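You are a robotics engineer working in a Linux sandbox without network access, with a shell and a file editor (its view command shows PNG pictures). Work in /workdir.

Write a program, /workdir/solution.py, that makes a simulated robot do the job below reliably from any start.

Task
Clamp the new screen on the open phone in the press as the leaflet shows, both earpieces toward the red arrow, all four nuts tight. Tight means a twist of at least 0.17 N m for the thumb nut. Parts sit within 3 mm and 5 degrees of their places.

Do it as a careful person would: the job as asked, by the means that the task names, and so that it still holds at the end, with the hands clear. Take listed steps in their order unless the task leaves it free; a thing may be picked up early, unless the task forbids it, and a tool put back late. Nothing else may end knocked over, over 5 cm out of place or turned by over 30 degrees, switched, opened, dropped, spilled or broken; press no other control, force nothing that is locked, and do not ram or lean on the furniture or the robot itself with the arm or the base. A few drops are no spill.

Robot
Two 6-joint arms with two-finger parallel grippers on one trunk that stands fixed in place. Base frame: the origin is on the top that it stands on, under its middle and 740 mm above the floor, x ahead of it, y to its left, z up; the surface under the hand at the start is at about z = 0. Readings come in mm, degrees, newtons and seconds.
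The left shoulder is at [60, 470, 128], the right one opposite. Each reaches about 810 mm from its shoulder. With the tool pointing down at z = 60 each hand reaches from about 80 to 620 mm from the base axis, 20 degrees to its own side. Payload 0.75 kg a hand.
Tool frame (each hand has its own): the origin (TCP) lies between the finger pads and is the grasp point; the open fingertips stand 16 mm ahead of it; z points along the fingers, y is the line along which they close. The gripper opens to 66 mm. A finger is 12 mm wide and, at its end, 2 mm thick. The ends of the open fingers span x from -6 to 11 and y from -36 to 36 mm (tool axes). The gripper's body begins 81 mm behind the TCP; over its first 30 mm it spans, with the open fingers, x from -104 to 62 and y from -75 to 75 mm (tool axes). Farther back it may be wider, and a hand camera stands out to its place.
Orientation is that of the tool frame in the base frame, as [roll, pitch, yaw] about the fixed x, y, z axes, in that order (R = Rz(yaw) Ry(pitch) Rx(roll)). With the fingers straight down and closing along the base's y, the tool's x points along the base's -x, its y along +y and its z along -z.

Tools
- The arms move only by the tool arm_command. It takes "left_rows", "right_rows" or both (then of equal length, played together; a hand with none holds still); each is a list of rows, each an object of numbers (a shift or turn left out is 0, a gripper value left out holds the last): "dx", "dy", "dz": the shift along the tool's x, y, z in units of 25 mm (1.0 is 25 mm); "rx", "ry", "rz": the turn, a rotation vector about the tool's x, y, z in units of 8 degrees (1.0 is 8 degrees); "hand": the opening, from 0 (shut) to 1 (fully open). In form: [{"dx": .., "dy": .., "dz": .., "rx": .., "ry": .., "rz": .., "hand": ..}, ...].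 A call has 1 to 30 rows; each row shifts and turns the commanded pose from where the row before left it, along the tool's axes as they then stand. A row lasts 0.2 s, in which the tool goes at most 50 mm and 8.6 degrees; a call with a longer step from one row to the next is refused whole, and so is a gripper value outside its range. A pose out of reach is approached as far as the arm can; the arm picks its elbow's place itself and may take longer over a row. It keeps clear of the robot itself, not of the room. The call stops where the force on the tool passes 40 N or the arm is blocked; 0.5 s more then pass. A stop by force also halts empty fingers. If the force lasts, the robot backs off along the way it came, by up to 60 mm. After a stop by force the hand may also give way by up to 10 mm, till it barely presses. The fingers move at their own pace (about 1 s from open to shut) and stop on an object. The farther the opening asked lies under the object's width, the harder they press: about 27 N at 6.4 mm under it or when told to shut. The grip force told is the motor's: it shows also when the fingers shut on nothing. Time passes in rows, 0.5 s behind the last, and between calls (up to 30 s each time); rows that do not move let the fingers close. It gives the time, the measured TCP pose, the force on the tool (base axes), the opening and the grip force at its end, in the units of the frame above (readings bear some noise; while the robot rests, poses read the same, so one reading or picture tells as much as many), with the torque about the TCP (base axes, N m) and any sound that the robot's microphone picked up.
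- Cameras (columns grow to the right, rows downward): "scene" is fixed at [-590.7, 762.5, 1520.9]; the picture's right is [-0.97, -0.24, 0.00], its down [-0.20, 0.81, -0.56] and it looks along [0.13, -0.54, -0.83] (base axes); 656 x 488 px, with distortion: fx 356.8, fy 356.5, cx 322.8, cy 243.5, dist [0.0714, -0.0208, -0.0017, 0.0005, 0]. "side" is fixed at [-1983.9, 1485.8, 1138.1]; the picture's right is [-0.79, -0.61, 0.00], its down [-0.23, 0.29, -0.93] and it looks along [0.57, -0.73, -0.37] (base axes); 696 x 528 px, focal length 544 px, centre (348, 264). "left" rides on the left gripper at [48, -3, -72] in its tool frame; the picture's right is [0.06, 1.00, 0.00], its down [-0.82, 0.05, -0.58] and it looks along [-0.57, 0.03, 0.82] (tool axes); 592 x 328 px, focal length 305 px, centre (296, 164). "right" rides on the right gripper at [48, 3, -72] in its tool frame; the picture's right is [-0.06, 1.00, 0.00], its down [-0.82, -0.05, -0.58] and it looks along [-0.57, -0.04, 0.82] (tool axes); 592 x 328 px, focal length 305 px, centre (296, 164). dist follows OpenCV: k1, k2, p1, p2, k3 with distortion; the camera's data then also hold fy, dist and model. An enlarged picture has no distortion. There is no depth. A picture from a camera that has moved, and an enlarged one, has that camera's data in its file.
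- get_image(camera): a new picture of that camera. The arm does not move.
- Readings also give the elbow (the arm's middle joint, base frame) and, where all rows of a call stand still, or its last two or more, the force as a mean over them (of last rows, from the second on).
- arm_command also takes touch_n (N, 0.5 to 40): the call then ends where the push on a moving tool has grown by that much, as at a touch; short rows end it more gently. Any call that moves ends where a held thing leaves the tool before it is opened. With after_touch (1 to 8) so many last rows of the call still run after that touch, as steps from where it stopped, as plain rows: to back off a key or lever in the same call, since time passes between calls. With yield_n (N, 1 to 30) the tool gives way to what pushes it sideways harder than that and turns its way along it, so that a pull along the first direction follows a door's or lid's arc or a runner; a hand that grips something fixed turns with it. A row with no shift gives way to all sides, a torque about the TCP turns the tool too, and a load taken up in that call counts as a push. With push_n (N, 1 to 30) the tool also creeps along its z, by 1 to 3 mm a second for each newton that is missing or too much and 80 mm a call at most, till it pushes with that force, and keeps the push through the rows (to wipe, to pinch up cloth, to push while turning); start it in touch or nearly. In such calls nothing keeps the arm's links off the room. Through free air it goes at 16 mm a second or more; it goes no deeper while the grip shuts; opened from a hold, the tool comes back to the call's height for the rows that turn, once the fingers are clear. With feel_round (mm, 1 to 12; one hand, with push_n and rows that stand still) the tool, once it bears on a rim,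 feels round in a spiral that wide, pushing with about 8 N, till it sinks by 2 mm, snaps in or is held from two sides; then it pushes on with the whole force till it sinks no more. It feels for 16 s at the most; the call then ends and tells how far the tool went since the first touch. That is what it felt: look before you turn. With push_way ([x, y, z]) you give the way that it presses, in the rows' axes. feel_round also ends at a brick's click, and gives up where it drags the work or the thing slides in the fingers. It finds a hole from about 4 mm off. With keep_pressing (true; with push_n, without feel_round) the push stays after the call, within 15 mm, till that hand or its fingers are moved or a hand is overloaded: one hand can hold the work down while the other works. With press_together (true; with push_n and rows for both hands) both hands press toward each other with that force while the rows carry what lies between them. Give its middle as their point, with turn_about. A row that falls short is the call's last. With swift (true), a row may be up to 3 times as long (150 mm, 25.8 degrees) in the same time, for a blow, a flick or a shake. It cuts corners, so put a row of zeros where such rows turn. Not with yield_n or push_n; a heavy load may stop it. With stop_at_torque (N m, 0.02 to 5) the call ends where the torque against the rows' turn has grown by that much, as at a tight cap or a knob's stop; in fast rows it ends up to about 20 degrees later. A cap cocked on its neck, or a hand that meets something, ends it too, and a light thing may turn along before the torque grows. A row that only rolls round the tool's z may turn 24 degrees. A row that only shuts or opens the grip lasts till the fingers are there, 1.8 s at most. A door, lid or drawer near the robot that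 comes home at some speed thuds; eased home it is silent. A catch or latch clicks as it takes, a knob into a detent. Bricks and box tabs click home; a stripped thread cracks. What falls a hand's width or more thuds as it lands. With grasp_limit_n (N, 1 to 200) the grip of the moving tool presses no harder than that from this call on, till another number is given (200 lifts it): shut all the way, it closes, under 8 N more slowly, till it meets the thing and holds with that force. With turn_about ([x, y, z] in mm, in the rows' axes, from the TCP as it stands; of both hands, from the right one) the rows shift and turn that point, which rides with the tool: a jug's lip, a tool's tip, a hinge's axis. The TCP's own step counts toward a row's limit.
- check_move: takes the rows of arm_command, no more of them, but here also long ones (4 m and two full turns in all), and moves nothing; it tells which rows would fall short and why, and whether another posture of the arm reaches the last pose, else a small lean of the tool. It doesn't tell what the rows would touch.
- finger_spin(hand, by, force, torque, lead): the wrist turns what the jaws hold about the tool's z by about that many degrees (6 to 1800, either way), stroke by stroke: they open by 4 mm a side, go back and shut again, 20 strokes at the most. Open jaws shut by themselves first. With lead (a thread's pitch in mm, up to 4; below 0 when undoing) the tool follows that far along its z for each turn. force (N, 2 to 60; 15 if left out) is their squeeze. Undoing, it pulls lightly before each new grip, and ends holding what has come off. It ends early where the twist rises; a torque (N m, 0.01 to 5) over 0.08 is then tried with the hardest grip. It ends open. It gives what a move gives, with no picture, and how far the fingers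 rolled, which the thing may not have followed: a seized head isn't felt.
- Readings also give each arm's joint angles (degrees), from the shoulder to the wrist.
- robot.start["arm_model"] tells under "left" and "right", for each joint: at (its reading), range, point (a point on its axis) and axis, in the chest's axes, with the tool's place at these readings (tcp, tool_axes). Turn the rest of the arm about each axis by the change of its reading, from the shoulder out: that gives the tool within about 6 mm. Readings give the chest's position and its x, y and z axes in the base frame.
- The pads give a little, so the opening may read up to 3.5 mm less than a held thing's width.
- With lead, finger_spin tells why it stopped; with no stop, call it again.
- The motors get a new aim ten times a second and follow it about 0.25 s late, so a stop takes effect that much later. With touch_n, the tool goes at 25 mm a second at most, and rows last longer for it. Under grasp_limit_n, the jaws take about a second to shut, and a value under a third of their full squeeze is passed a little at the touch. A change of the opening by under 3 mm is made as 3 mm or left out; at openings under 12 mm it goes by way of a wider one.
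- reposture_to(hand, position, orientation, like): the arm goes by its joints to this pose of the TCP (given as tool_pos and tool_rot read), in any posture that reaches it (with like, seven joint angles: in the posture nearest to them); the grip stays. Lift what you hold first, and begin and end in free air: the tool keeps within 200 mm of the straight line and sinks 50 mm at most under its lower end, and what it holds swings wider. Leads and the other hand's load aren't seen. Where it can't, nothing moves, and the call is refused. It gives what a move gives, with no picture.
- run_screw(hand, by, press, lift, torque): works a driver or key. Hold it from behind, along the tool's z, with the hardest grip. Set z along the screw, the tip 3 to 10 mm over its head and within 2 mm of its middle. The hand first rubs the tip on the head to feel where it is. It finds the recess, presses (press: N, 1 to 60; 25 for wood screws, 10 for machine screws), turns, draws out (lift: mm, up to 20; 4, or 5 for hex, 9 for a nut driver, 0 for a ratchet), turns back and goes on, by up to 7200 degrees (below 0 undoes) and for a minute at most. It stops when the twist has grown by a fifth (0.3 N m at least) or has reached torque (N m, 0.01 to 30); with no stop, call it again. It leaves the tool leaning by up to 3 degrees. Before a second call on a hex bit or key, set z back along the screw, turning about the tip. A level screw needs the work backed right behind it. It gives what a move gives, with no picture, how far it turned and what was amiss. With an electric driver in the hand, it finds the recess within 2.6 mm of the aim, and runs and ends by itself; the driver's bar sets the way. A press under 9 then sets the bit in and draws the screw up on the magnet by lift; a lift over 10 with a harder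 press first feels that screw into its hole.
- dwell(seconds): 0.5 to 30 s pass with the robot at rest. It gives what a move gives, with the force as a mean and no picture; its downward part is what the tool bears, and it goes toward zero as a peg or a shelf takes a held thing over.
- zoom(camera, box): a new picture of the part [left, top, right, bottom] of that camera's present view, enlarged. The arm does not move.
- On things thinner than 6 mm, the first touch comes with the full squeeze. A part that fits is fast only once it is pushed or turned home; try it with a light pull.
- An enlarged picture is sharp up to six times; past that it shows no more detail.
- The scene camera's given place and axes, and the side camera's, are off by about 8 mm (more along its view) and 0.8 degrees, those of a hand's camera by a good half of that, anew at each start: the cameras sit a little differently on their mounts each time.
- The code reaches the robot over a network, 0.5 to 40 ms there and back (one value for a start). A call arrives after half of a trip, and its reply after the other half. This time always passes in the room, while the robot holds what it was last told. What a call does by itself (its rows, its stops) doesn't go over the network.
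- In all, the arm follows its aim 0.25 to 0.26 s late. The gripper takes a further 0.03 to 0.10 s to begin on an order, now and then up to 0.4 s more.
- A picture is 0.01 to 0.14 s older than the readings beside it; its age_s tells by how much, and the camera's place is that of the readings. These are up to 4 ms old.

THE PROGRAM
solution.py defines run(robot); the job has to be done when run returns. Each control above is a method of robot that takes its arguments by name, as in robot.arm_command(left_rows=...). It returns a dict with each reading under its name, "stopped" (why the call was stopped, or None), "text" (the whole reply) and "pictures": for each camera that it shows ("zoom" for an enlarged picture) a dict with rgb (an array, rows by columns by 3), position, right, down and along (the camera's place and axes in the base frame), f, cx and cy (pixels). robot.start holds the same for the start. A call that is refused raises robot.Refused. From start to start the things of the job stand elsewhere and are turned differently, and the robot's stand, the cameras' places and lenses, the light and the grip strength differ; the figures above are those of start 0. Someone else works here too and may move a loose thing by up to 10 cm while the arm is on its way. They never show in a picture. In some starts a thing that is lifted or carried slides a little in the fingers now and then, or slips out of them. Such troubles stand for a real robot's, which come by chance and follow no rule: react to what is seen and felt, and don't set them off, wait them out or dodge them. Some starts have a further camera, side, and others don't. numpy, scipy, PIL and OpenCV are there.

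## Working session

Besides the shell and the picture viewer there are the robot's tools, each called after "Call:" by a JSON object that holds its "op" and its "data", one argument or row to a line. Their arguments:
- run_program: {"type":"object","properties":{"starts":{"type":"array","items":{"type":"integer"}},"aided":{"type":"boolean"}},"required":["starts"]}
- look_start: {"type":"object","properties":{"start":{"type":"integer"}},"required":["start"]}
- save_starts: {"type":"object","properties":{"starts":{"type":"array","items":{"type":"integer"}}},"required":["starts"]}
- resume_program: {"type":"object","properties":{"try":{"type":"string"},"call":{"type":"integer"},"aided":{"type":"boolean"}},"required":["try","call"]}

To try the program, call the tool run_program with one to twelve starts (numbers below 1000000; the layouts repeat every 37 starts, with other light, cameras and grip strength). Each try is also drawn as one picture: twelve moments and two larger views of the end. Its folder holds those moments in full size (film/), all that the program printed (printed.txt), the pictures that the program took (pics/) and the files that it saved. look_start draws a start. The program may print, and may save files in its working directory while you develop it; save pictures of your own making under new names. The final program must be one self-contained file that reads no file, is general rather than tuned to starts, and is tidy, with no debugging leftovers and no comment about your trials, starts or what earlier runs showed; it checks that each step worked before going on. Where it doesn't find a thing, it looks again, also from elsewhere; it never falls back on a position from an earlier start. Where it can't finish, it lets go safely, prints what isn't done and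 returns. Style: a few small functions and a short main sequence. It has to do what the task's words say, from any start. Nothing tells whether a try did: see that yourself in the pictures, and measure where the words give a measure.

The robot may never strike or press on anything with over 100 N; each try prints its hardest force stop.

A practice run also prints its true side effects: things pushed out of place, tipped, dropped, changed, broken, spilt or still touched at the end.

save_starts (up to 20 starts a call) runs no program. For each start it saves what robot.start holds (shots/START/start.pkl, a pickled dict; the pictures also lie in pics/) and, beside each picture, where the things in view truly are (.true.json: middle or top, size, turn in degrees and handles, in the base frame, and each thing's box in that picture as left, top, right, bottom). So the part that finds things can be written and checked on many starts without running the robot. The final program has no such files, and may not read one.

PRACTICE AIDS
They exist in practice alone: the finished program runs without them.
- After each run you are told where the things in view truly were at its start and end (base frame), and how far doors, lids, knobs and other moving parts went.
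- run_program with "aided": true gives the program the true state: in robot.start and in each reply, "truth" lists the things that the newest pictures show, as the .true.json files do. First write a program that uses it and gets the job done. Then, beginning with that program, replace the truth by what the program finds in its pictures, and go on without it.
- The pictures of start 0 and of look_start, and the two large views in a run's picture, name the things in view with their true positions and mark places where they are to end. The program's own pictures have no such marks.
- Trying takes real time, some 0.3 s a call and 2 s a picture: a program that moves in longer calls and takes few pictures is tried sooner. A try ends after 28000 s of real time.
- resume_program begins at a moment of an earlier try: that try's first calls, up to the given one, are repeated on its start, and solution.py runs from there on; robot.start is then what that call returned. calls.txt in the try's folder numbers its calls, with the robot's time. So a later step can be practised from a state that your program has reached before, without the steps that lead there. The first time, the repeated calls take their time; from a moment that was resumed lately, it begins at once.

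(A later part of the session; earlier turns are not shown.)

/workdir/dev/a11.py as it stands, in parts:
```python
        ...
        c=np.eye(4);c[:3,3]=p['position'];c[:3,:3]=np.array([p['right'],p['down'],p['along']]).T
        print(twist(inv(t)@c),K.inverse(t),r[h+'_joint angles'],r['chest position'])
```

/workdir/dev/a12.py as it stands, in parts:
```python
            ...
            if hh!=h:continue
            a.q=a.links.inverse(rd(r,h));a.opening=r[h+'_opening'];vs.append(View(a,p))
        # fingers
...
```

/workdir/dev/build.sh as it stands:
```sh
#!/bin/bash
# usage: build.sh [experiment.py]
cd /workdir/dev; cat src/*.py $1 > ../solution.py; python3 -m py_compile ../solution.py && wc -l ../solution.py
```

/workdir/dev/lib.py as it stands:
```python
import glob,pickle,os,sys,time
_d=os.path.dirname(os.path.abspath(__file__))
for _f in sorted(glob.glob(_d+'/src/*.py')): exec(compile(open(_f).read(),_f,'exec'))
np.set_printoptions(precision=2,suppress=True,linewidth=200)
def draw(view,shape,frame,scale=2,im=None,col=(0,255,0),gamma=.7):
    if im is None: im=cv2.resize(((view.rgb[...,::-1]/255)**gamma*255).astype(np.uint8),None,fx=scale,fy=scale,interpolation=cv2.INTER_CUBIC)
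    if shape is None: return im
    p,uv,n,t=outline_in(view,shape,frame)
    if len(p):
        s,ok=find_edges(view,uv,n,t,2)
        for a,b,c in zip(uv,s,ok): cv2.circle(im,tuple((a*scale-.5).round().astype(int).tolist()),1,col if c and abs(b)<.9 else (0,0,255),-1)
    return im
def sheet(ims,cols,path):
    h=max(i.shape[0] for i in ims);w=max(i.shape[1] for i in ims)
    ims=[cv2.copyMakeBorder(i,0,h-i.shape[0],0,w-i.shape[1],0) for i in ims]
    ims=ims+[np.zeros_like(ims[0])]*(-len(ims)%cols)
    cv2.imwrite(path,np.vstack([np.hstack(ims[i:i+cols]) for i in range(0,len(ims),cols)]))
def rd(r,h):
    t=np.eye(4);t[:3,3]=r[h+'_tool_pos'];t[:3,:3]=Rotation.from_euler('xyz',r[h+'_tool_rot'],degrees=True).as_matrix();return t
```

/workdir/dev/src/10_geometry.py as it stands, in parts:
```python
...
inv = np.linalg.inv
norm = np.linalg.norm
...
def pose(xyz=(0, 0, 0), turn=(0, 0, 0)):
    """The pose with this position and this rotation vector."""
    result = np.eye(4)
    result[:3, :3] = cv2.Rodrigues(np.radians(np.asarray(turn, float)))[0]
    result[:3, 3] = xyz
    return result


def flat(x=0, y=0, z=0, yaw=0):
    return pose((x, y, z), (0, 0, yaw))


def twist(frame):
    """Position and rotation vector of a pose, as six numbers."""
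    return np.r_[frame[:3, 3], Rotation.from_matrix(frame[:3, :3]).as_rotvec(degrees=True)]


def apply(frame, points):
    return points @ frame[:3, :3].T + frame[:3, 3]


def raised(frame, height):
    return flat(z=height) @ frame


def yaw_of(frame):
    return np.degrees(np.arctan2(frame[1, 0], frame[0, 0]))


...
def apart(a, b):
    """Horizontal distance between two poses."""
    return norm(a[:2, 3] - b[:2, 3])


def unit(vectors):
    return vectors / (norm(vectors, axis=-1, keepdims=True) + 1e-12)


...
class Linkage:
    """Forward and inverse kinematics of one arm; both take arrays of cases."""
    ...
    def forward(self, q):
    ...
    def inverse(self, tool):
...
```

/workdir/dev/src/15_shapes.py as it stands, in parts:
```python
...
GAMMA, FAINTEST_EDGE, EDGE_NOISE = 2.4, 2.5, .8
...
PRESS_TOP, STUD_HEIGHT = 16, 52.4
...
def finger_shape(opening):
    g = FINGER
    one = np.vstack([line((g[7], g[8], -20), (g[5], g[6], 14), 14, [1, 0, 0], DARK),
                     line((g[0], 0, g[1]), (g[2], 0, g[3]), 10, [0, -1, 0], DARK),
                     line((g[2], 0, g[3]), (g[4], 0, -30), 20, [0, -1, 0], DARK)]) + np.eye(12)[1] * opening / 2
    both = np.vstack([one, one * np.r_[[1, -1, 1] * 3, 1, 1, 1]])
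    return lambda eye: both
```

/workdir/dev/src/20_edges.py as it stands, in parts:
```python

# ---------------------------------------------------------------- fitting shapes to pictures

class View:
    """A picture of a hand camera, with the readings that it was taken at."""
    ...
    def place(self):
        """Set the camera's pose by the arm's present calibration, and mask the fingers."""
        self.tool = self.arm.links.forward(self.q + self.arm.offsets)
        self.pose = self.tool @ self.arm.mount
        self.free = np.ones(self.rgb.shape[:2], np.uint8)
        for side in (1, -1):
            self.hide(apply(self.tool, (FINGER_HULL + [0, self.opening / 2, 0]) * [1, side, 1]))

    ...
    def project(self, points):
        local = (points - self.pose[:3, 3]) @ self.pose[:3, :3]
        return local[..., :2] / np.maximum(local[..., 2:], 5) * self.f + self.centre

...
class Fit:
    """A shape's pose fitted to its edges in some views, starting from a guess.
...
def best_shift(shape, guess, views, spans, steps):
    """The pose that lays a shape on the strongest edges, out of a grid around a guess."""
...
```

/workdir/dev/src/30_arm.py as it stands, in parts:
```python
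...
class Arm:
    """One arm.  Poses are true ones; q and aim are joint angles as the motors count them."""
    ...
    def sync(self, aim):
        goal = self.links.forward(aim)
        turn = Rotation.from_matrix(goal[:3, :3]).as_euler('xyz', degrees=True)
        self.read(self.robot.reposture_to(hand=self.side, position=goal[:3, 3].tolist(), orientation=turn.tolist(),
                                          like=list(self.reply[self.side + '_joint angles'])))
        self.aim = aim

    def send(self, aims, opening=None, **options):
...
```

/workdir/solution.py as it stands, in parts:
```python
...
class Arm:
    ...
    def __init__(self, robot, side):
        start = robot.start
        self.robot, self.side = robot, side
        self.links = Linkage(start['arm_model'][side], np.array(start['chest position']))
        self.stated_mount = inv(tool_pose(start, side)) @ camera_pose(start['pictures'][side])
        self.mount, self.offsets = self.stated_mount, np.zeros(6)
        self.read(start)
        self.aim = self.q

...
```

View /workdir/pics/fr.png

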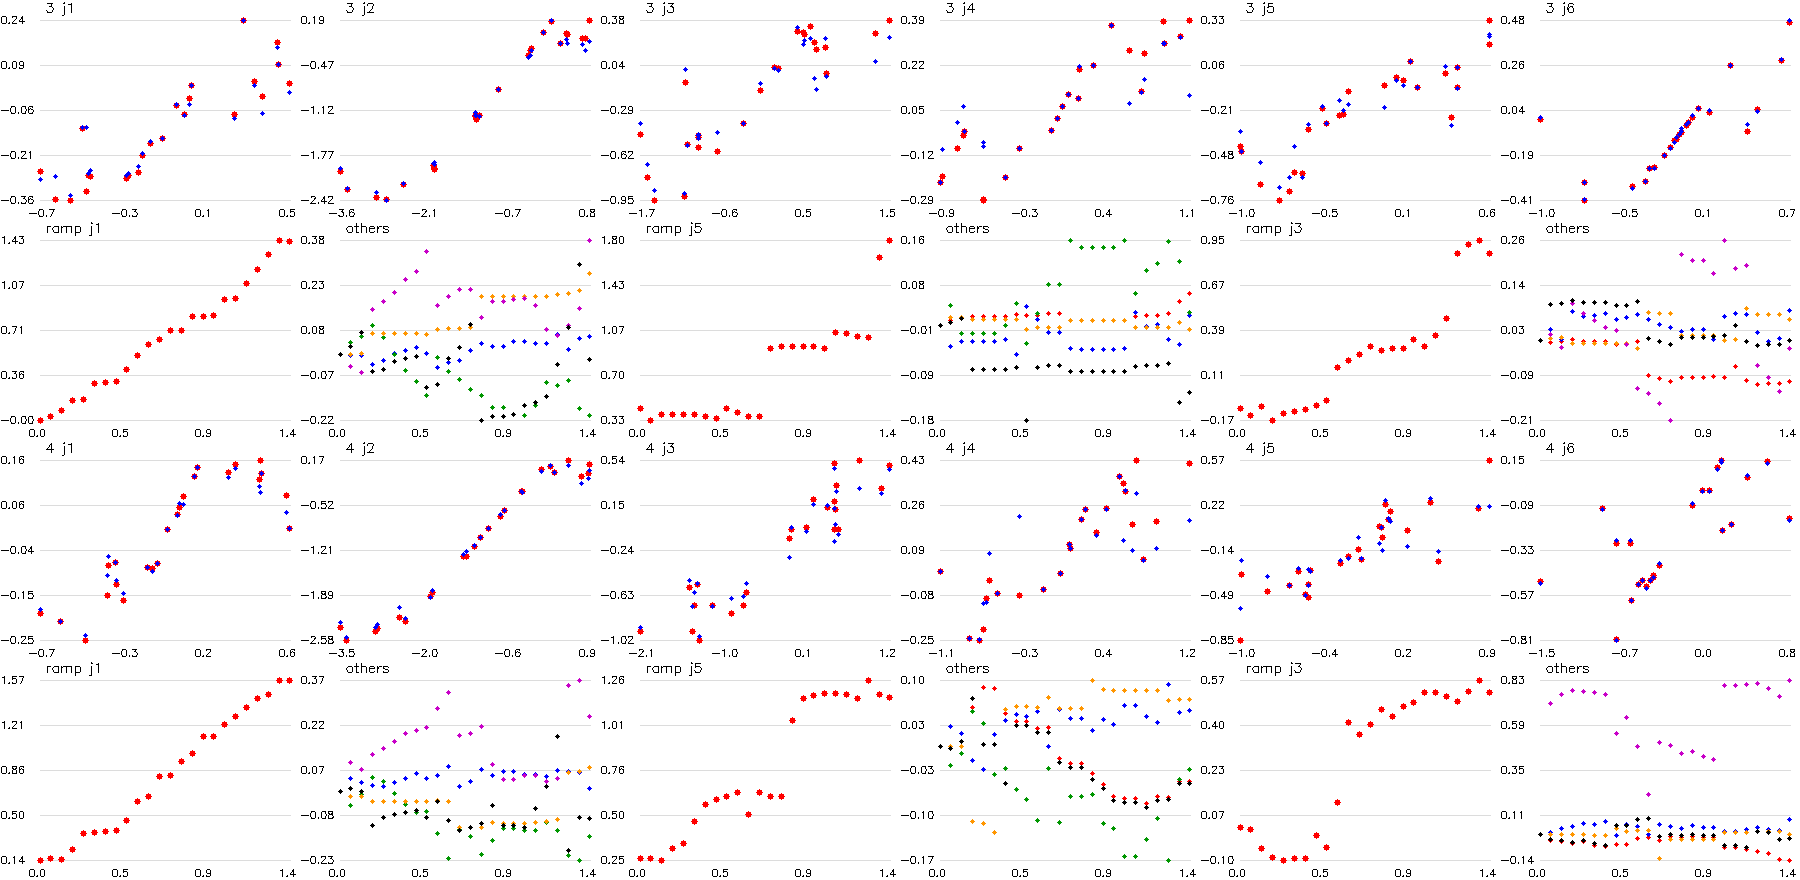

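```bash
cd /workdir/dev; cat > e2.py <<'E'

import pickle
def band(L,q):
    e=L.upper*np.sin(np.radians(q[1]+L.crank));f=L.fore*np.sin(np.radians(q[1]+q[2]));x=2*e+1.3*f
    return np.array([0,-.00162*x,-.3,0,-.1,0]),np.array([.12,.55+.00078*x,.42,.2,.25,.2])
def run(robot):
    a=Arm(robot,'right');rng=np.random.default_rng(1);L=[]
    D=pose(turn=(0,180,0))
    for P in (flat(300,-60,120,60),):
      q0=a.links.inverse(P@D);a.sync(q0);mid,half=band(a.links,q0)
      for k in range(120):
        mode=k%5
        G=P@flat(*rng.normal(0,1.2,3))@D;t=a.links.inverse(G);p=a.q
        if mode==4:
            t=p.copy();T=a.tool;J=np.array([(a.links.forward(p+d)[:3,3]-T[:3,3]) for d in np.eye(6)[[0,4]]]).T
            t[[0,4]]+=np.linalg.solve(J[:2],(G[:3,3]-T[:3,3])[:2])
        way=np.sign(t-p)*(abs(t-p)>.05)
        aim=t+mid+way*half
        if mode in(0,4): seq=[aim,aim]
        if mode==1: seq=[aim+[0,0,0,0,0,1.5],aim]
        if mode==2: seq=[aim-way*half*2,aim]
        if mode==3: seq=[t+mid+half*s for s in(1.3,-1,.75,-.5,.3,0)]
        a.send(seq);L.append((mode,G,t,p,aim,a.q,a.tool,way))
    pickle.dump(L,open('log.pkl','wb'))
E
./build.sh e2.py
```

```text
390 ../solution.py
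```

Call:
{"op": "run_program", "data": {
  "starts": [3,4,6],
  "aided": true
}}

```text
start 3: the program ran to its end; ended at 134 s after 121 calls; force stops 0; side effects: none; picture: runs/011_start3/film.png
truly, at the start (base frame, mm): press bed middle [408.0, 374.0, 18.0], turned 0.0 degrees; open phone middle [330.0, 264.0, 18.0], turned -90.0 degrees; new screen middle [408.0, 264.0, 15.0], turned -90.0 degrees; press pad middle [486.0, 264.0, 18.0], turned -90.0 degrees; pressure plate middle [185.0, 43.0, 4.0], turned -106.0 degrees; guide pin middle [498.0, -124.0, 26.0], turned 90.0 degrees; guide pin middle [498.0, -162.0, 26.0], turned 90.0 degrees; guide pin middle [498.0, -200.0, 26.0], turned 90.0 degrees; guide pin middle [498.0, -238.0, 26.0], turned 90.0 degrees; clamp bar middle [242.0, -295.0, 5.0], turned -175.0 degrees; clamp bar middle [445.0, -34.0, 5.0], turned 5.0 degrees; thumb nut middle [323.0, -220.0, 7.0], turned 130.0 degrees; thumb nut middle [428.0, -286.0, 7.0], turned 32.0 degrees; thumb nut middle [480.0, -332.0, 7.0], turned -125.0 degrees; thumb nut middle [194.0, 54.0, 15.0], turned 166.0 degrees; leaflet middle [633.0, 66.0, 133.0], turned -90.0 degrees
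truly, at the end (base frame, mm): press bed middle [408.0, 374.0, 18.0], turned 0.0 degrees; open phone middle [330.0, 264.0, 18.0], turned -90.0 degrees; new screen middle [408.0, 264.0, 15.0], turned -90.0 degrees; press pad middle [486.0, 264.0, 18.0], turned -90.0 degrees; pressure plate middle [185.0, 43.0, 4.0], turned -106.0 degrees; guide pin middle [498.0, -124.0, 26.0], turned 90.0 degrees; guide pin middle [498.0, -162.0, 26.0], turned 90.0 degrees; guide pin middle [498.0, -200.0, 26.0], turned 90.0 degrees; guide pin middle [498.0, -238.0, 26.0], turned 90.0 degrees; clamp bar middle [242.0, -295.0, 5.0], turned -175.0 degrees; clamp bar middle [445.0, -34.0, 5.0], turned 5.0 degrees; thumb nut middle [323.0, -220.0, 7.0], turned 130.0 degrees; thumb nut middle [428.0, -286.0, 7.0], turned 32.0 degrees; thumb nut middle [480.0, -332.0, 7.0], turned -125.0 degrees; thumb nut middle [194.0, 54.0, 15.0], turned 166.0 degrees; leaflet middle [633.0, 66.0, 133.0], turned -90.0 degrees

start 4: the program ran to its end; ended at 131 s after 121 calls; force stops 0; side effects: none; picture: runs/011_start4/film.png
truly, at the start (base frame, mm): press bed middle [308.0, 374.0, 18.0], turned 0.0 degrees; open phone middle [230.0, 264.0, 18.0], turned -90.0 degrees; new screen middle [308.0, 264.0, 15.0], turned -90.0 degrees; press pad middle [386.0, 264.0, 18.0], turned -90.0 degrees; pressure plate middle [219.0, -127.0, 4.0], turned -85.0 degrees; guide pin middle [398.0, -124.0, 26.0], turned 90.0 degrees; guide pin middle [398.0, -162.0, 26.0], turned 90.0 degrees; guide pin middle [398.0, -200.0, 26.0], turned 90.0 degrees; guide pin middle [398.0, -238.0, 26.0], turned 90.0 degrees; clamp bar middle [167.0, -313.0, 5.0], turned -7.0 degrees;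 clamp bar middle [447.0, -311.0, 5.0], turned -46.0 degrees; thumb nut middle [103.0, -91.0, 7.0], turned 25.0 degrees; thumb nut middle [344.0, 70.0, 7.0], turned -26.0 degrees; thumb nut middle [130.0, -207.0, 7.0], turned -160.0 degrees; thumb nut middle [302.0, -322.0, 7.0], turned 173.0 degrees; leaflet middle [531.0, 56.0, 133.0], turned -89.0 degrees
truly, at the end (base frame, mm): press bed middle [308.0, 374.0, 18.0], turned 0.0 degrees; open phone middle [230.0, 264.0, 18.0], turned -90.0 degrees; new screen middle [308.0, 264.0, 15.0], turned -90.0 degrees; press pad middle [386.0, 264.0, 18.0], turned -90.0 degrees; pressure plate middle [219.0, -127.0, 4.0], turned -85.0 degrees; guide pin middle [398.0, -124.0, 26.0], turned 90.0 degrees; guide pin middle [398.0, -162.0, 26.0], turned 90.0 degrees; guide pin middle [398.0, -200.0, 26.0], turned 90.0 degrees; guide pin middle [398.0, -238.0, 26.0], turned 90.0 degrees; clamp bar middle [167.0, -313.0, 5.0], turned -7.0 degrees; clamp bar middle [447.0, -311.0, 5.0], turned -46.0 degrees; thumb nut middle [103.0, -91.0, 7.0], turned 25.0 degrees; thumb nut middle [344.0, 70.0, 7.0], turned -26.0 degrees; thumb nut middle [130.0, -207.0, 7.0], turned -160.0 degrees; leaflet middle [531.0, 56.0, 133.0], turned -89.0 degrees

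start 6: the program ran to its end; ended at 135 s after 121 calls; force stops 0; side effects: none; picture: runs/011_start6/film.png
truly, at the start (base frame, mm): press bed middle [258.0, 274.0, 18.0], turned 0.0 degrees; open phone middle [180.0, 164.0, 18.0], turned -90.0 degrees; new screen middle [258.0, 164.0, 15.0], turned -90.0 degrees; press pad middle [336.0, 164.0, 18.0], turned -90.0 degrees; pressure plate middle [185.0, -240.0, 4.0], turned 118.0 degrees; guide pin middle [348.0, -224.0, 26.0], turned 90.0 degrees; guide pin middle [348.0, -262.0, 26.0], turned 90.0 degrees; guide pin middle [348.0, -300.0, 26.0], turned 90.0 degrees; guide pin middle [348.0, -338.0, 26.0], turned 90.0 degrees; clamp bar middle [333.0, -37.0, 5.0], turned -42.0 degrees; clamp bar middle [182.0, -368.0, 5.0], turned 103.0 degrees; thumb nut middle [327.0, -440.0, 7.0], turned 105.0 degrees; thumb nut middle [98.0, -189.0, 7.0], turned -138.0 degrees; thumb nut middle [278.0, -399.0, 7.0], turned 71.0 degrees; thumb nut middle [363.0, -45.0, 7.0], turned -170.0 degrees; leaflet middle [487.0, -56.0, 133.0], turned -90.0 degrees
truly, at the end (base frame, mm): press bed middle [258.0, 274.0, 18.0], turned 0.0 degrees; open phone middle [180.0, 164.0, 18.0], turned -90.0 degrees; new screen middle [258.0, 164.0, 15.0], turned -90.0 degrees; press pad middle [336.0, 164.0, 18.0], turned -90.0 degrees; pressure plate middle [185.0, -240.0, 4.0], turned 118.0 degrees; guide pin middle [348.0, -224.0, 26.0], turned 90.0 degrees; guide pin middle [348.0, -262.0, 26.0], turned 90.0 degrees; guide pin middle [348.0, -300.0, 26.0], turned 90.0 degrees; guide pin middle [348.0, -338.0, 26.0], turned 90.0 degrees; clamp bar middle [333.0, -37.0, 5.0], turned -42.0 degrees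; clamp bar middle [182.0, -368.0, 5.0], turned 103.0 degrees; thumb nut middle [327.0, -440.0, 7.0], turned 105.0 degrees; thumb nut middle [98.0, -189.0, 7.0], turned -138.0 degrees; thumb nut middle [278.0, -399.0, 7.0], turned 71.0 degrees; thumb nut middle [363.0, -45.0, 7.0], turned -170.0 degrees; leaflet middle [487.0, -56.0, 133.0], turned -90.0 degrees
```

```bash
cd /workdir/dev; cat > a17.py <<'E'
from lib import *
for s in(3,4,6):
    L=pickle.load(open(f'../runs/011_start{s}/log.pkl','rb'))
    for m in range(5):
        l=[x for x in L[3:] if x[0]==m];E=np.array([twist(inv(x[1])@x[6]) for x in l]);Q=np.array([x[5]-x[2] for x in l]);W=np.array([x[7] for x in l])
        print(s,m,'mean',E.mean(0),'std',E.std(0),'| joint over',(Q*W).sum(0)/np.maximum(abs(W).sum(0),1),'mean',Q.mean(0),'std',Q.std(0))
E
python3 a17.py
```

```text
3 0 mean [-0.44 -0.33  0.7   0.03  0.06 -0.08] std [0.72 0.6  1.46 0.09 0.2  0.12] | joint over [ 0.   -0.17 -0.14  0.02  0.01 -0.08] mean [-0.03  0.16 -0.12 -0.04  0.02 -0.1 ] std [0.08 0.23 0.24 0.09 0.24 0.16]
3 1 mean [-0.16 -0.45  1.41  0.06  0.17  0.23] std [0.67 0.65 0.87 0.1  0.17 0.16] | joint over [ 0.01 -0.1   0.06 -0.    0.13  0.21] mean [-0.03  0.21 -0.06 -0.07  0.02  0.21] std [0.09 0.1  0.19 0.1  0.19 0.2 ]
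3 2 mean [-0.13 -0.27  1.53  0.01  0.13 -0.15] std [0.78 0.71 0.58 0.1  0.17 0.17] | joint over [-0.02 -0.06 -0.03  0.01  0.08  0.15] mean [-0.03  0.18  0.   -0.01 -0.05 -0.17] std [0.08 0.16 0.22 0.1  0.19 0.17]
3 3 mean [ 0.06 -0.22  1.28  0.03  0.22 -0.14] std [0.64 0.64 2.14 0.05 0.22 0.14] | joint over [-0.04 -0.32 -0.07 -0.02  0.11 -0.17] mean [-0.01  0.2  -0.07 -0.03  0.1  -0.15] std [0.09 0.31 0.17 0.05 0.12 0.18]
3 4 mean [ 0.01 -0.31  1.13  0.02  0.27 -0.23] std [0.48 0.57 2.71 0.07 0.29 0.18] | joint over [-0.04  0.    0.    0.   -0.02  0.  ] mean [-0.04 -0.01 -0.02  0.01  0.02 -0.09] std [0.07 0.04 0.07 0.03 0.12 0.13]
4 0 mean [-0.06  0.04  1.27  0.06  0.16 -0.12] std [0.81 0.57 0.93 0.15 0.14 0.16] | joint over [ 0.01 -0.08 -0.06  0.13  0.01 -0.13] mean [ 0.03  0.18 -0.04 -0.06  0.02 -0.08] std [0.08 0.18 0.29 0.15 0.21 0.18]
4 1 mean [-0.08  0.09  1.42 -0.04  0.14  0.26] std [0.79 0.92 0.46 0.15 0.13 0.22] | joint over [ 0.02 -0.12 -0.06  0.14  0.04  0.3 ] mean [-0.01  0.17 -0.01  0.04 -0.03  0.25] std [0.1  0.15 0.24 0.16 0.18 0.25]
4 2 mean [-0.08 -0.09  0.83  0.03  0.11 -0.11] std [0.94 0.64 1.31 0.1  0.21 0.14] | joint over [-0.03 -0.11 -0.13  0.07  0.03  0.06] mean [ 0.    0.13 -0.04 -0.03  0.02 -0.1 ] std [0.08 0.17 0.28 0.1  0.21 0.16]
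4 3 mean [ 0.2   0.25  1.1  -0.04  0.18 -0.11] std [0.92 0.55 2.93 0.09 0.34 0.12] | joint over [-0.04 -0.29  0.   -0.03  0.07 -0.11] mean [ 0.02  0.13 -0.    0.04  0.05 -0.1 ] std [0.07 0.28 0.29 0.09 0.17 0.13]
4 4 mean [-0.06 -0.    0.98 -0.06  0.17 -0.17] std [0.61 0.64 3.41 0.12 0.44 0.21] | joint over [-0.06  0.    0.    0.    0.07  0.  ] mean [-0.01 -0.   -0.02  0.03  0.01 -0.09] std [0.09 0.04 0.08 0.07 0.22 0.11]
6 0 mean [-0.66 -0.42  1.56  0.    0.13 -0.07] std [0.88 0.65 1.11 0.13 0.16 0.15] | joint over [-0.09 -0.19 -0.17  0.01  0.04 -0.12] mean [-0.05  0.29 -0.16 -0.   -0.   -0.12] std [0.07 0.18 0.26 0.13 0.19 0.19]
6 1 mean [-0.42 -0.46  1.82  0.    0.16  0.17] std [1.11 0.53 0.75 0.15 0.24 0.2 ] | joint over [-0.03 -0.16 -0.08  0.13  0.13  0.19] mean [-0.05  0.27 -0.08 -0.01 -0.03  0.12] std [0.06 0.16 0.22 0.15 0.21 0.21]
6 2 mean [-0.6  -0.12  1.76 -0.02  0.17 -0.14] std [0.81 0.53 1.28 0.12 0.15 0.13] | joint over [-0.05 -0.13 -0.03  0.05  0.08  0.1 ] mean [-0.02  0.31 -0.16  0.02  0.02 -0.16] std [0.06 0.19 0.25 0.12 0.23 0.13]
6 3 mean [ 0.12  0.29  2.12 -0.12  0.34 -0.1 ] std [0.96 0.95 2.4  0.07 0.29 0.15] | joint over [-0.08 -0.33 -0.1  -0.04  0.05 -0.18] mean [-0.01  0.3  -0.08  0.12  0.12 -0.14] std [0.1  0.32 0.3  0.07 0.16 0.16]
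6 4 mean [-0.19 -0.16  1.9  -0.16  0.34 -0.2 ] std [0.49 0.61 2.62 0.08 0.44 0.24] | joint over [-0.05  0.    0.    0.    0.06  0.  ] mean [-0.04  0.01 -0.06  0.04  0.02 -0.15] std [0.08 0.04 0.1  0.07 0.21 0.12]
```

```bash
cd /workdir/dev; cat > src/30_arm.py <<'E'


# ---------------------------------------------------------------- moving an arm

DOWN = pose(turn=(0, 180, 0))
FULL_OPENING, STRAIGHTEST_ELBOW = 66, 27


def tool_pose(readings, side):
    turn = Rotation.from_euler('xyz', readings[side + '_tool_rot'], degrees=True)
    return pose(readings[side + '_tool_pos'], turn.as_rotvec(degrees=True))


def camera_pose(picture):
    turn = Rotation.from_matrix(np.transpose([picture['right'], picture['down'], picture['along']]))
    return pose(picture['position'], turn.as_rotvec(degrees=True))


class Arm:
    """One arm.  Poses are true ones; q (measured) and aim (commanded) are the motors' angles."""

    def __init__(self, robot, side):
        start = robot.start
        self.robot, self.side = robot, side
        self.links = Linkage(start['arm_model'][side], np.array(start['chest position']))
        self.stated_mount = inv(tool_pose(start, side)) @ camera_pose(start['pictures'][side])
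        self.mount, self.offsets, self.shift = self.stated_mount, np.zeros(6), np.zeros(3)
        self.read(start)
        self.aim, self.way, self.aim_known = self.q, np.zeros(6), False
        self.trim = np.zeros((3, 6))  # learnt correction of the aim, by the way that a joint moves

    def read(self, reply):
        self.reply = reply
        self.q = self.links.inverse(tool_pose(reply, self.side))
        self.opening = reply[self.side + '_opening']

    def tool_at(self, q):
        return pose(self.shift) @ self.links.forward(q + self.offsets)

    def joints_for(self, tool):
        return self.links.inverse(pose(-self.shift) @ tool) - self.offsets

    @property
    def tool(self):
        return self.tool_at(self.q)

    def reaches(self, tool):
        q = self.joints_for(tool)
        low, high = self.links.limits
        straight = np.minimum(q[..., 2], q[..., 2] + self.offsets[2]) < STRAIGHTEST_ELBOW
        return ((q > low + 8) & (q < high - 8)).all(-1) & ~straight & (q[..., 4] > 15) & (abs(q[..., 3]) < 80)

    def aim_for(self, q, way):
        """The aim that brings the joints to q against their sag and friction, going this way."""
        lever = (2 * self.links.upper * np.sin(np.radians(q[1] + self.links.crank))
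                 + 1.3 * self.links.fore * np.sin(np.radians(q[1] + q[2])))
        sag = np.array([0, -.1 - .00175 * lever, -.28, 0, -.1, .1])
        play = np.array([.14, .62 + .00085 * abs(lever), .5, .17, .22, .25])
        return q + sag + way * play + self.trim[way.astype(int), np.arange(6)]

    def sync(self):
        """Make the commanded pose known again.  Only in free air."""
        aim = self.aim_for(self.q, np.zeros(6))
        goal = self.links.forward(aim)
        turn = Rotation.from_matrix(goal[:3, :3]).as_euler('xyz', degrees=True)
        self.read(self.robot.reposture_to(hand=self.side, position=goal[:3, 3].tolist(), orientation=turn.tolist(),
                                          like=list(self.reply[self.side + '_joint angles'])))
        self.aim, self.aim_known = aim, True

    def send(self, aims, opening=None):
        """Play aims as rows, in as many as their steps need; False if the robot stopped."""
        fine = [self.aim]
        for aim in aims:
            step = twist(inv(self.links.forward(fine[-1])) @ self.links.forward(aim))
            fine += list(np.linspace(fine[-1], aim, 2 + int(max(norm(step[:3]) / 46, norm(step[3:]) / 8.2)))[1:])
        frames = self.links.forward(np.array(fine))
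        steps = [twist(inv(a) @ b) / [25, 25, 25, 8, 8, 8] for a, b in zip(frames, frames[1:])]
        rows = [dict(zip(('dx', 'dy', 'dz', 'rx', 'ry', 'rz'), step.tolist())) for step in steps]
        if opening is not None:
            rows[0]['hand'] = float(np.clip(opening / FULL_OPENING, 0, 1))
        for first in range(0, len(rows), 30):
            self.read(self.robot.arm_command(**{self.side + '_rows': rows[first:first + 30]}))
            if self.reply['stopped'] or 'short' in self.reply['text']:
                log('STOP', self.reply['text'])
                self.aim, self.aim_known = self.q, False
                return False
        self.aim = fine[-1]
        return True

    def follow(self, path, opening=None):
        """Take the joints through a list of angles."""
        aims, before, self.way = [], self.q, np.zeros(6)
        for q in path:
            self.way = np.where(abs(q - before) > .04, np.sign(q - before), self.way)
            aims.append(self.aim_for(q, self.way))
            before = q
        return self.send(aims, opening)

    def rest(self):
        """Let the arm come to rest where it is, with no joint on the point of slipping."""
        self.follow([self.q])

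    def glide(self, goal, pace=40, opening=None):
        """Move to a pose, by pace mm a row, never lower than the straight way."""
        start, end = self.tool, self.joints_for(goal)
        count = 1 + int(max(norm(goal[:3, 3] - start[:3, 3]) / pace, abs(end - self.q).max() / 30))
        frames = self.tool_at(np.linspace(self.q, end, count + 1)[1:])
        line = np.linspace(start[:3, 3], goal[:3, 3], count + 1)[1:]
        if apart(start, goal) < 80:
            frames[:, :3, 3] = line
        else:
            frames[:, 2, 3] = np.maximum(frames[:, 2, 3], line[:, 2])
        return self.follow(self.joints_for(frames), opening)

    def settle(self, goal, sideways=.5, height=1., point=np.zeros(3), tries=10):
        """Correct until a point of the tool is where the goal puts it."""
        wanted, place = self.joints_for(goal), apply(goal, point)
        for _ in range(tries):
            miss = place - apply(self.tool, point)
            close = abs(wanted - self.q) < [9, .45, .45, .4, 9, .4]
            if close.all() and norm(miss[:2]) < sideways and abs(miss[2]) < height:
                return True
            target = np.where(close, self.q, wanted)
            at = [apply(self.tool_at(target + nudge), point) for nudge in np.eye(7, 6) * .1]
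            joints = [0, 4] if close[1:3].all() and abs(miss[2]) < height else [0, 4, 1]
            slopes = (np.array(at)[joints] - at[6]).T[:len(joints)] * 10
            target[joints] += np.linalg.solve(slopes, (place - at[6])[:len(joints)])
            if not self.follow([target, target]):
                return False
            self.trim[self.way.astype(int), np.arange(6)] += .35 * np.clip(target - self.q, -.4, .4) * abs(self.way)
            self.trim = np.clip(self.trim, -.7, .7)
        return False

    def look(self):
        self.rest()
        return View(self, self.robot.get_image(camera=self.side)['pictures'][self.side])

    def zoom(self, view, points):
        """An enlarged picture of the part of a view that shows these points."""
        pixels = view.project(points)
        half = view.size / 2 * np.clip((np.ptp(pixels, axis=0) / view.size).max(), 1 / 5, 1)
        middle = np.clip((pixels.min(0) + pixels.max(0)) / 2, half, view.size - half)
        box = [int(round(edge)) for edge in np.r_[middle - half, middle + half]]
        return View(self, self.robot.zoom(camera=self.side, box=box)['pictures']['zoom'])
E
sed -i 's/self.tool = self.arm.links.forward(self.q + self.arm.offsets)/self.tool = self.arm.tool_at(self.q)/' src/20_edges.py
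cat > src/05_debug.py <<'E'
E
rm src/05_debug.py
cat > src/11_debug.py <<'E'


import pickle, time
_OUT = []
def log(*a):
    if not _OUT: _OUT.append(open('out.txt', 'w')); np.set_printoptions(precision=2, suppress=True, linewidth=220)
    print(*a, file=_OUT[0], flush=True)
E
cat > src/40_calibrate.py <<'E'


# ---------------------------------------------------------------- calibration

def sight(shape, guess, view, doubt, reaches):
    """A shape's pose as one view's camera sees it, and the weights for errors against that."""
    fit = Fit(shape, guess, [view], doubt, reaches)
    spread = inv(fit.information) + np.diag([.15, .15, .15, .04, .04, .04]) ** 2
    return fit, (view, inv(view.pose) @ fit.pose, np.linalg.cholesky(inv(spread)).T)


def sight_press(view, press, rough=False):
    """The sighting of the press in a view, or None."""
    doubt = (30, 30, 20, 5, 5, 5)
    if rough:
        press = best_shift(press_shape, press, [view], (24, 24, 0, 0, 0, 6), (3, 3, 1, 1, 1, 3))
    fit, sighting = sight(press_shape, press, view, doubt, (16, 11, 7, 4.5, 3, 2) if rough else (7, 4.5, 3, 2))
    return sighting if fit.match > .75 and fit.count > 70 else None


def sight_fingers(views):
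    """The sighting of the open fingers, which stand still while the rest blurs in the views' mean."""
    first = views[0]
    light = np.mean([(view.rgb / 255) ** GAMMA for view in views], 0)
    mean = View(first.arm, dict(rgb=light ** (1 / GAMMA) * 255, f=first.f, cx=first.centre[0], cy=first.centre[1]))
    mean.free[:] = 1
    shape = finger_shape(np.mean([view.opening for view in views]))
    guess = best_shift(shape, mean.tool, [mean], (15, 15, 14, 0, 0, 0), (1, 1, 2, 1, 1, 1))
    fit, sighting = sight(shape, guess, mean, (20, 20, 20, 1, 1, 1), (6, 4, 2.5, 2))
    return sighting if fit.match > .7 else None


def calibrate(press, sightings, fingers):
    """Fit the arms' joint offsets and camera mounts to their sightings; returns the press's pose."""
    arms = list(sightings)
    doubt = np.r_[30, 30, 10, [1.2, 1.2, 1.2, 4, 4, 4, 5, 5, 5, .5, .5, .5, 1, 1, 1] * len(arms)]

    def adopt(x):
        for arm, part in zip(arms, x[3:].reshape(-1, 15)):
            arm.offsets, arm.mount, arm.shift = part[:6], pose(part[6:9], part[9:12]) @ arm.stated_mount, part[12:]
        return flat(*press[:2, 3] + x[:2], PRESS_TOP, yaw_of(press) + x[2])

    def errors(x):
        at, result = adopt(x), [x / doubt]
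        for arm in arms:
            views, seen, weights = zip(*sightings[arm])
            misses = inv(arm.tool_at(np.array([view.q for view in views])) @ arm.mount @ np.array(seen)) @ at
            misses = np.c_[misses[:, :3, 3], Rotation.from_matrix(misses[:, :3, :3]).as_rotvec(degrees=True)]
            result.append((np.array(weights) @ misses[..., None]).ravel())
            if fingers.get(arm):
                result.append(fingers[arm][2] @ twist(inv(arm.mount @ fingers[arm][1])))
        return np.concatenate(result)

    best = least_squares(errors, np.zeros(len(doubt)), x_scale=doubt)
    best = least_squares(errors, best.x, x_scale=doubt, loss='soft_l1', f_scale=2)
    log('calibration', best.x, 'cost', best.cost, len(best.fun))
    return adopt(best.x)


def vantage(arm, point, yaw, pitch, roll, distance):
    """The tool's pose with a point at a distance from the camera, in the free middle of its picture."""
    tool = flat(yaw=yaw) @ DOWN @ pose(turn=(roll, pitch, 0))
    return pose(point - apply(tool @ arm.mount, distance * unit(np.array([0, -.2, 1])))) @ tool


def bearing(arm, point):
    x, y = point[:2] - arm.links.shoulder[:2]
    return np.degrees(np.arctan2(y, x))


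def calibration_poses(arm, press, count=9):
    """Poses that look at the press, as unlike each other as the arm can reach."""
    point = press[:3, 3]
    cases = np.array(list(itertools.product(range(-120, 121, 20), (-20, 0, 20), (-18, 0, 18), (175, 230))))
    poses = np.array([vantage(arm, point, bearing(arm, point) + yaw, *rest) for yaw, *rest in cases])
    x, y, z = poses[:, :3, 3].T
    good = arm.reaches(poses) & arm.reaches(raised(poses, 15)) & (z > 105) & (x < point[0] + 90) & (x > 165)
    cases, poses = cases[good] / [40, 20, 18, 70], poses[good]
    chosen = [norm(cases - [0, 0, 0, 2.5], axis=1).argmin()]
    while len(chosen) < count:
        chosen.append(norm(cases[:, None] - cases[chosen], axis=2).min(1).argmax())
    return poses[sorted(chosen)]
E
cat > e3.py <<'E'

def truth_pose(t):
    return flat(t['centre'][0],t['centre'][1],t['centre'][2]+t['size'][2]/2,t['yaw'])
def pack(v): return dict(side=v.arm.side,q=v.q,opening=v.opening,rgb=v.rgb.astype(np.uint8),f=v.f,cx=v.centre[0],cy=v.centre[1])
def run(robot):
    T=robot.start['truth'];c=np.array([t for t in T if t['name']=='new screen'][0]['centre'])*[1,1,0]+[-43,-219,16]
    press=flat(*c,90);arms=[Arm(robot,s) for s in('right','left')];S={};F={};sv=[];cv=[];cl=[]
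    for a in arms:a.sync()
    home={a:flat(250,sg*330,240)@DOWN for a,sg in zip(arms,(-1,1))}
    for a in arms:a.glide(home[a])
    for a,sg in zip(arms,(-1,1)):
        vs=[];p=np.array([270,-270 if sg<0 else 190,240])
        for yaw in (150,90,30,-30,-90,-150):
            a.glide(flat(*p,bearing(a,p)-sg*yaw)@DOWN);vs.append(a.look())
        sv+=vs;S[a]=[]
        P=calibration_poses(a,press)
        for g in P[::-sg]:
            a.glide(g);v=a.look();vs.append(v);cv.append(v);s=sight_press(v,press,True);log(a.side,g[:3,3],twist(inv(g)@a.tool),s is not None)
            if s:S[a].append(s)
        F[a]=sight_fingers(vs);log('fingers',F[a] is not None,a.reply['clock'])
        a.glide(raised(a.tool,30));a.glide(home[a])
    press=calibrate(press,S,F);log(twist(press),c)
    last=None
    for t in T:
        if t['name']=='leaflet' or (t['name']=='guide pin' and last and last[0]=='guide pin' and len(cl)%2):continue
        P=truth_pose(t);best=None
        for a in arms:
            for pitch in(0,12,-12,25,-25):
                for yaw in ((0,180) if t['size'][0]!=t['size'][1] else range(0,360,30)):
                    y=yaw_of(P)+yaw+(90 if t['name']=='clamp bar' else 0)
                    g=flat(*P[:3,3],y)@DOWN@pose(turn=(0,pitch,0))@flat(z=-75)
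                    cost=abs(pitch)+abs((y-bearing(a,P[:3,3])+180)%360-180)*.05+norm(P[:3,3]-a.links.shoulder)*.02
                    if a.reaches(g) and norm(g[:2,3])>150 and norm(g[:2,3]-a.links.shoulder[:2])>160 and(best is None or cost<best[0]):best=(cost,a,g)
        if not best:log('no way',t);continue
        _,a,g=best
        if last and last[1] is not a: b=last[1];b.glide(raised(b.tool,50));b.glide(home[b])
        elif last: a.glide(raised(a.tool,35))
        a.glide(raised(g,20) if a.reaches(raised(g,20)) else g);t0=a.reply['clock'];a.glide(g,15);e=twist(inv(g)@a.tool);ok=a.settle(g);log(t['name'],a.side,e,'->',twist(inv(g)@a.tool),ok,round(a.reply['clock']-t0,1),a.reply[a.side+'_contact_force'])
        v=a.look();r=max(t['size'][:2])/2+14;z=a.zoom(v,apply(P,np.array([[x,y,zz] for x in(-r,r) for y in(-r,r) for zz in(0,-t['size'][2])]))) if r<30 else None
        cl.append((t,pack(v),pack(z) if z else None));last=(t['name'],a)
    for a in arms:log(a.trim)
    pickle.dump(dict(start={k:(v if k!='pictures' else {c:{x:y for x,y in p.items() if x!='rgb'} for c,p in v.items()}) for k,v in robot.start.items()},sv=[pack(v) for v in sv],cv=[pack(v) for v in cv],cl=cl,press=press,
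        cal={a.side:(a.offsets,a.mount,a.shift) for a in arms}),open('log.pkl','wb'))
E
./build.sh e3.py
```

```text
591 ../solution.py
```

Call:
{"op": "run_program", "data": {
  "starts": [0,3,13],
  "aided": true
}}

```text
start 0: the program ran to its end; ended at 220 s after 220 calls; force stops 0; side effects: none; picture: runs/012_start0/film.png
truly, at the start (base frame, mm): press bed middle [273.0, 272.0, 18.0], turned 0.0 degrees; open phone middle [180.0, 164.0, 18.0], turned -90.0 degrees; new screen middle [258.0, 164.0, 15.0], turned -90.0 degrees; press pad middle [336.0, 164.0, 18.0], turned -90.0 degrees; pressure plate middle [246.0, -491.0, 4.0], turned 142.0 degrees; guide pin middle [348.0, -224.0, 26.0], turned 90.0 degrees; guide pin middle [348.0, -262.0, 26.0], turned 90.0 degrees; guide pin middle [348.0, -300.0, 26.0], turned 90.0 degrees; guide pin middle [348.0, -338.0, 26.0], turned 90.0 degrees; clamp bar middle [95.0, -113.0, 5.0], turned -93.0 degrees; clamp bar middle [195.0, -362.0, 5.0], turned -63.0 degrees; thumb nut middle [339.0, -104.0, 7.0], turned 98.0 degrees; thumb nut middle [297.0, -463.0, 12.0], turned -33.0 degrees; thumb nut middle [413.0, -319.0, 7.0], turned -62.0 degrees; thumb nut middle [393.0, -412.0, 7.0], turned 10.0 degrees; leaflet middle [487.0, -56.0, 133.0], turned -90.0 degrees
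truly, at the end (base frame, mm): press bed middle [273.0, 272.0, 18.0], turned 0.0 degrees; open phone middle [180.0, 164.0, 18.0], turned -90.0 degrees; new screen middle [258.0, 164.0, 15.0], turned -90.0 degrees; press pad middle [336.0, 164.0, 18.0], turned -90.0 degrees; pressure plate middle [246.0, -491.0, 4.0], turned 142.0 degrees; guide pin middle [348.0, -300.0, 26.0], turned 90.0 degrees; guide pin middle [348.0, -338.0, 26.0], turned 90.0 degrees; clamp bar middle [95.0, -113.0, 5.0], turned -93.0 degrees; clamp bar middle [195.0, -362.0, 5.0], turned -63.0 degrees; thumb nut middle [339.0, -104.0, 7.0], turned 98.0 degrees; thumb nut middle [413.0, -319.0, 7.0], turned -62.0 degrees; thumb nut middle [393.0, -412.0, 7.0], turned 10.0 degrees; leaflet middle [491.0, -54.0, 133.0], turned -89.0 degrees

start 3: the program ran to its end; ended at 262 s after 258 calls; force stops 0; side effects: none; picture: runs/012_start3/film.png
truly, at the start (base frame, mm): press bed middle [408.0, 374.0, 18.0], turned 0.0 degrees; open phone middle [330.0, 264.0, 18.0], turned -90.0 degrees; new screen middle [408.0, 264.0, 15.0], turned -90.0 degrees; press pad middle [486.0, 264.0, 18.0], turned -90.0 degrees; pressure plate middle [185.0, 43.0, 4.0], turned -106.0 degrees; guide pin middle [498.0, -124.0, 26.0], turned 90.0 degrees; guide pin middle [498.0, -162.0, 26.0], turned 90.0 degrees; guide pin middle [498.0, -200.0, 26.0], turned 90.0 degrees; guide pin middle [498.0, -238.0, 26.0], turned 90.0 degrees; clamp bar middle [242.0, -295.0, 5.0], turned -175.0 degrees; clamp bar middle [445.0, -34.0, 5.0], turned 5.0 degrees; thumb nut middle [323.0, -220.0, 7.0], turned 130.0 degrees; thumb nut middle [428.0, -286.0, 7.0], turned 32.0 degrees; thumb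 nut middle [480.0, -332.0, 7.0], turned -125.0 degrees; thumb nut middle [194.0, 54.0, 15.0], turned 166.0 degrees; leaflet middle [633.0, 66.0, 133.0], turned -90.0 degrees
truly, at the end (base frame, mm): press bed middle [408.0, 374.0, 18.0], turned 0.0 degrees; open phone middle [330.0, 264.0, 18.0], turned -90.0 degrees; new screen middle [408.0, 264.0, 15.0], turned -90.0 degrees; press pad middle [486.0, 264.0, 18.0], turned -90.0 degrees; pressure plate middle [185.0, 43.0, 4.0], turned -106.0 degrees; guide pin middle [498.0, -124.0, 26.0], turned 90.0 degrees; guide pin middle [498.0, -162.0, 26.0], turned 90.0 degrees; guide pin middle [498.0, -200.0, 26.0], turned 90.0 degrees; guide pin middle [498.0, -238.0, 26.0], turned 90.0 degrees; clamp bar middle [242.0, -295.0, 5.0], turned -175.0 degrees; clamp bar middle [445.0, -34.0, 5.0], turned 5.0 degrees; thumb nut middle [323.0, -220.0, 7.0], turned 130.0 degrees; thumb nut middle [428.0, -286.0, 7.0], turned 32.0 degrees; thumb nut middle [480.0, -332.0, 7.0], turned -125.0 degrees; thumb nut middle [194.0, 54.0, 15.0], turned 166.0 degrees; leaflet middle [633.0, 66.0, 133.0], turned -90.0 degrees

start 13: the program ran to its end; ended at 207 s after 207 calls; force stops 0; side effects: none; picture: runs/012_start13/film.png
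truly, at the start (base frame, mm): press bed middle [433.0, 279.0, 18.0], turned 5.0 degrees; open phone middle [328.0, 166.0, 18.0], turned -89.0 degrees; new screen middle [408.0, 164.0, 15.0], turned -90.0 degrees; press pad middle [486.0, 164.0, 18.0], turned -90.0 degrees; pressure plate middle [151.0, -77.0, 4.0], turned -156.0 degrees; guide pin middle [498.0, -224.0, 26.0], turned 90.0 degrees; guide pin middle [498.0, -262.0, 26.0], turned 90.0 degrees; guide pin middle [498.0, -300.0, 26.0], turned 90.0 degrees; clamp bar middle [293.0, -266.0, 5.0], turned 106.0 degrees; clamp bar middle [375.0, -352.0, 5.0], turned -114.0 degrees; thumb nut middle [349.0, -185.0, 7.0], turned -104.0 degrees; thumb nut middle [424.0, -173.0, 7.0], turned 85.0 degrees; thumb nut middle [291.0, -395.0, 7.0], turned 81.0 degrees; leaflet middle [630.0, -76.0, 133.0], turned -89.0 degrees
truly, at the end (base frame, mm): press bed middle [433.0, 279.0, 18.0], turned 5.0 degrees; open phone middle [328.0, 166.0, 18.0], turned -89.0 degrees; new screen middle [408.0, 164.0, 15.0], turned -90.0 degrees; press pad middle [486.0, 164.0, 18.0], turned -90.0 degrees; pressure plate middle [151.0, -77.0, 4.0], turned -156.0 degrees; guide pin middle [498.0, -224.0, 26.0], turned 90.0 degrees; guide pin middle [498.0, -262.0, 26.0], turned 90.0 degrees; guide pin middle [498.0, -300.0, 26.0], turned 90.0 degrees; guide pin middle [498.0, -338.0, 26.0], turned 90.0 degrees; clamp bar middle [293.0, -266.0, 5.0], turned 106.0 degrees; clamp bar middle [375.0, -352.0, 5.0], turned -114.0 degrees; thumb nut middle [349.0, -185.0, 7.0], turned -104.0 degrees; thumb nut middle [291.0, -395.0, 7.0], turned 81.0 degrees
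```

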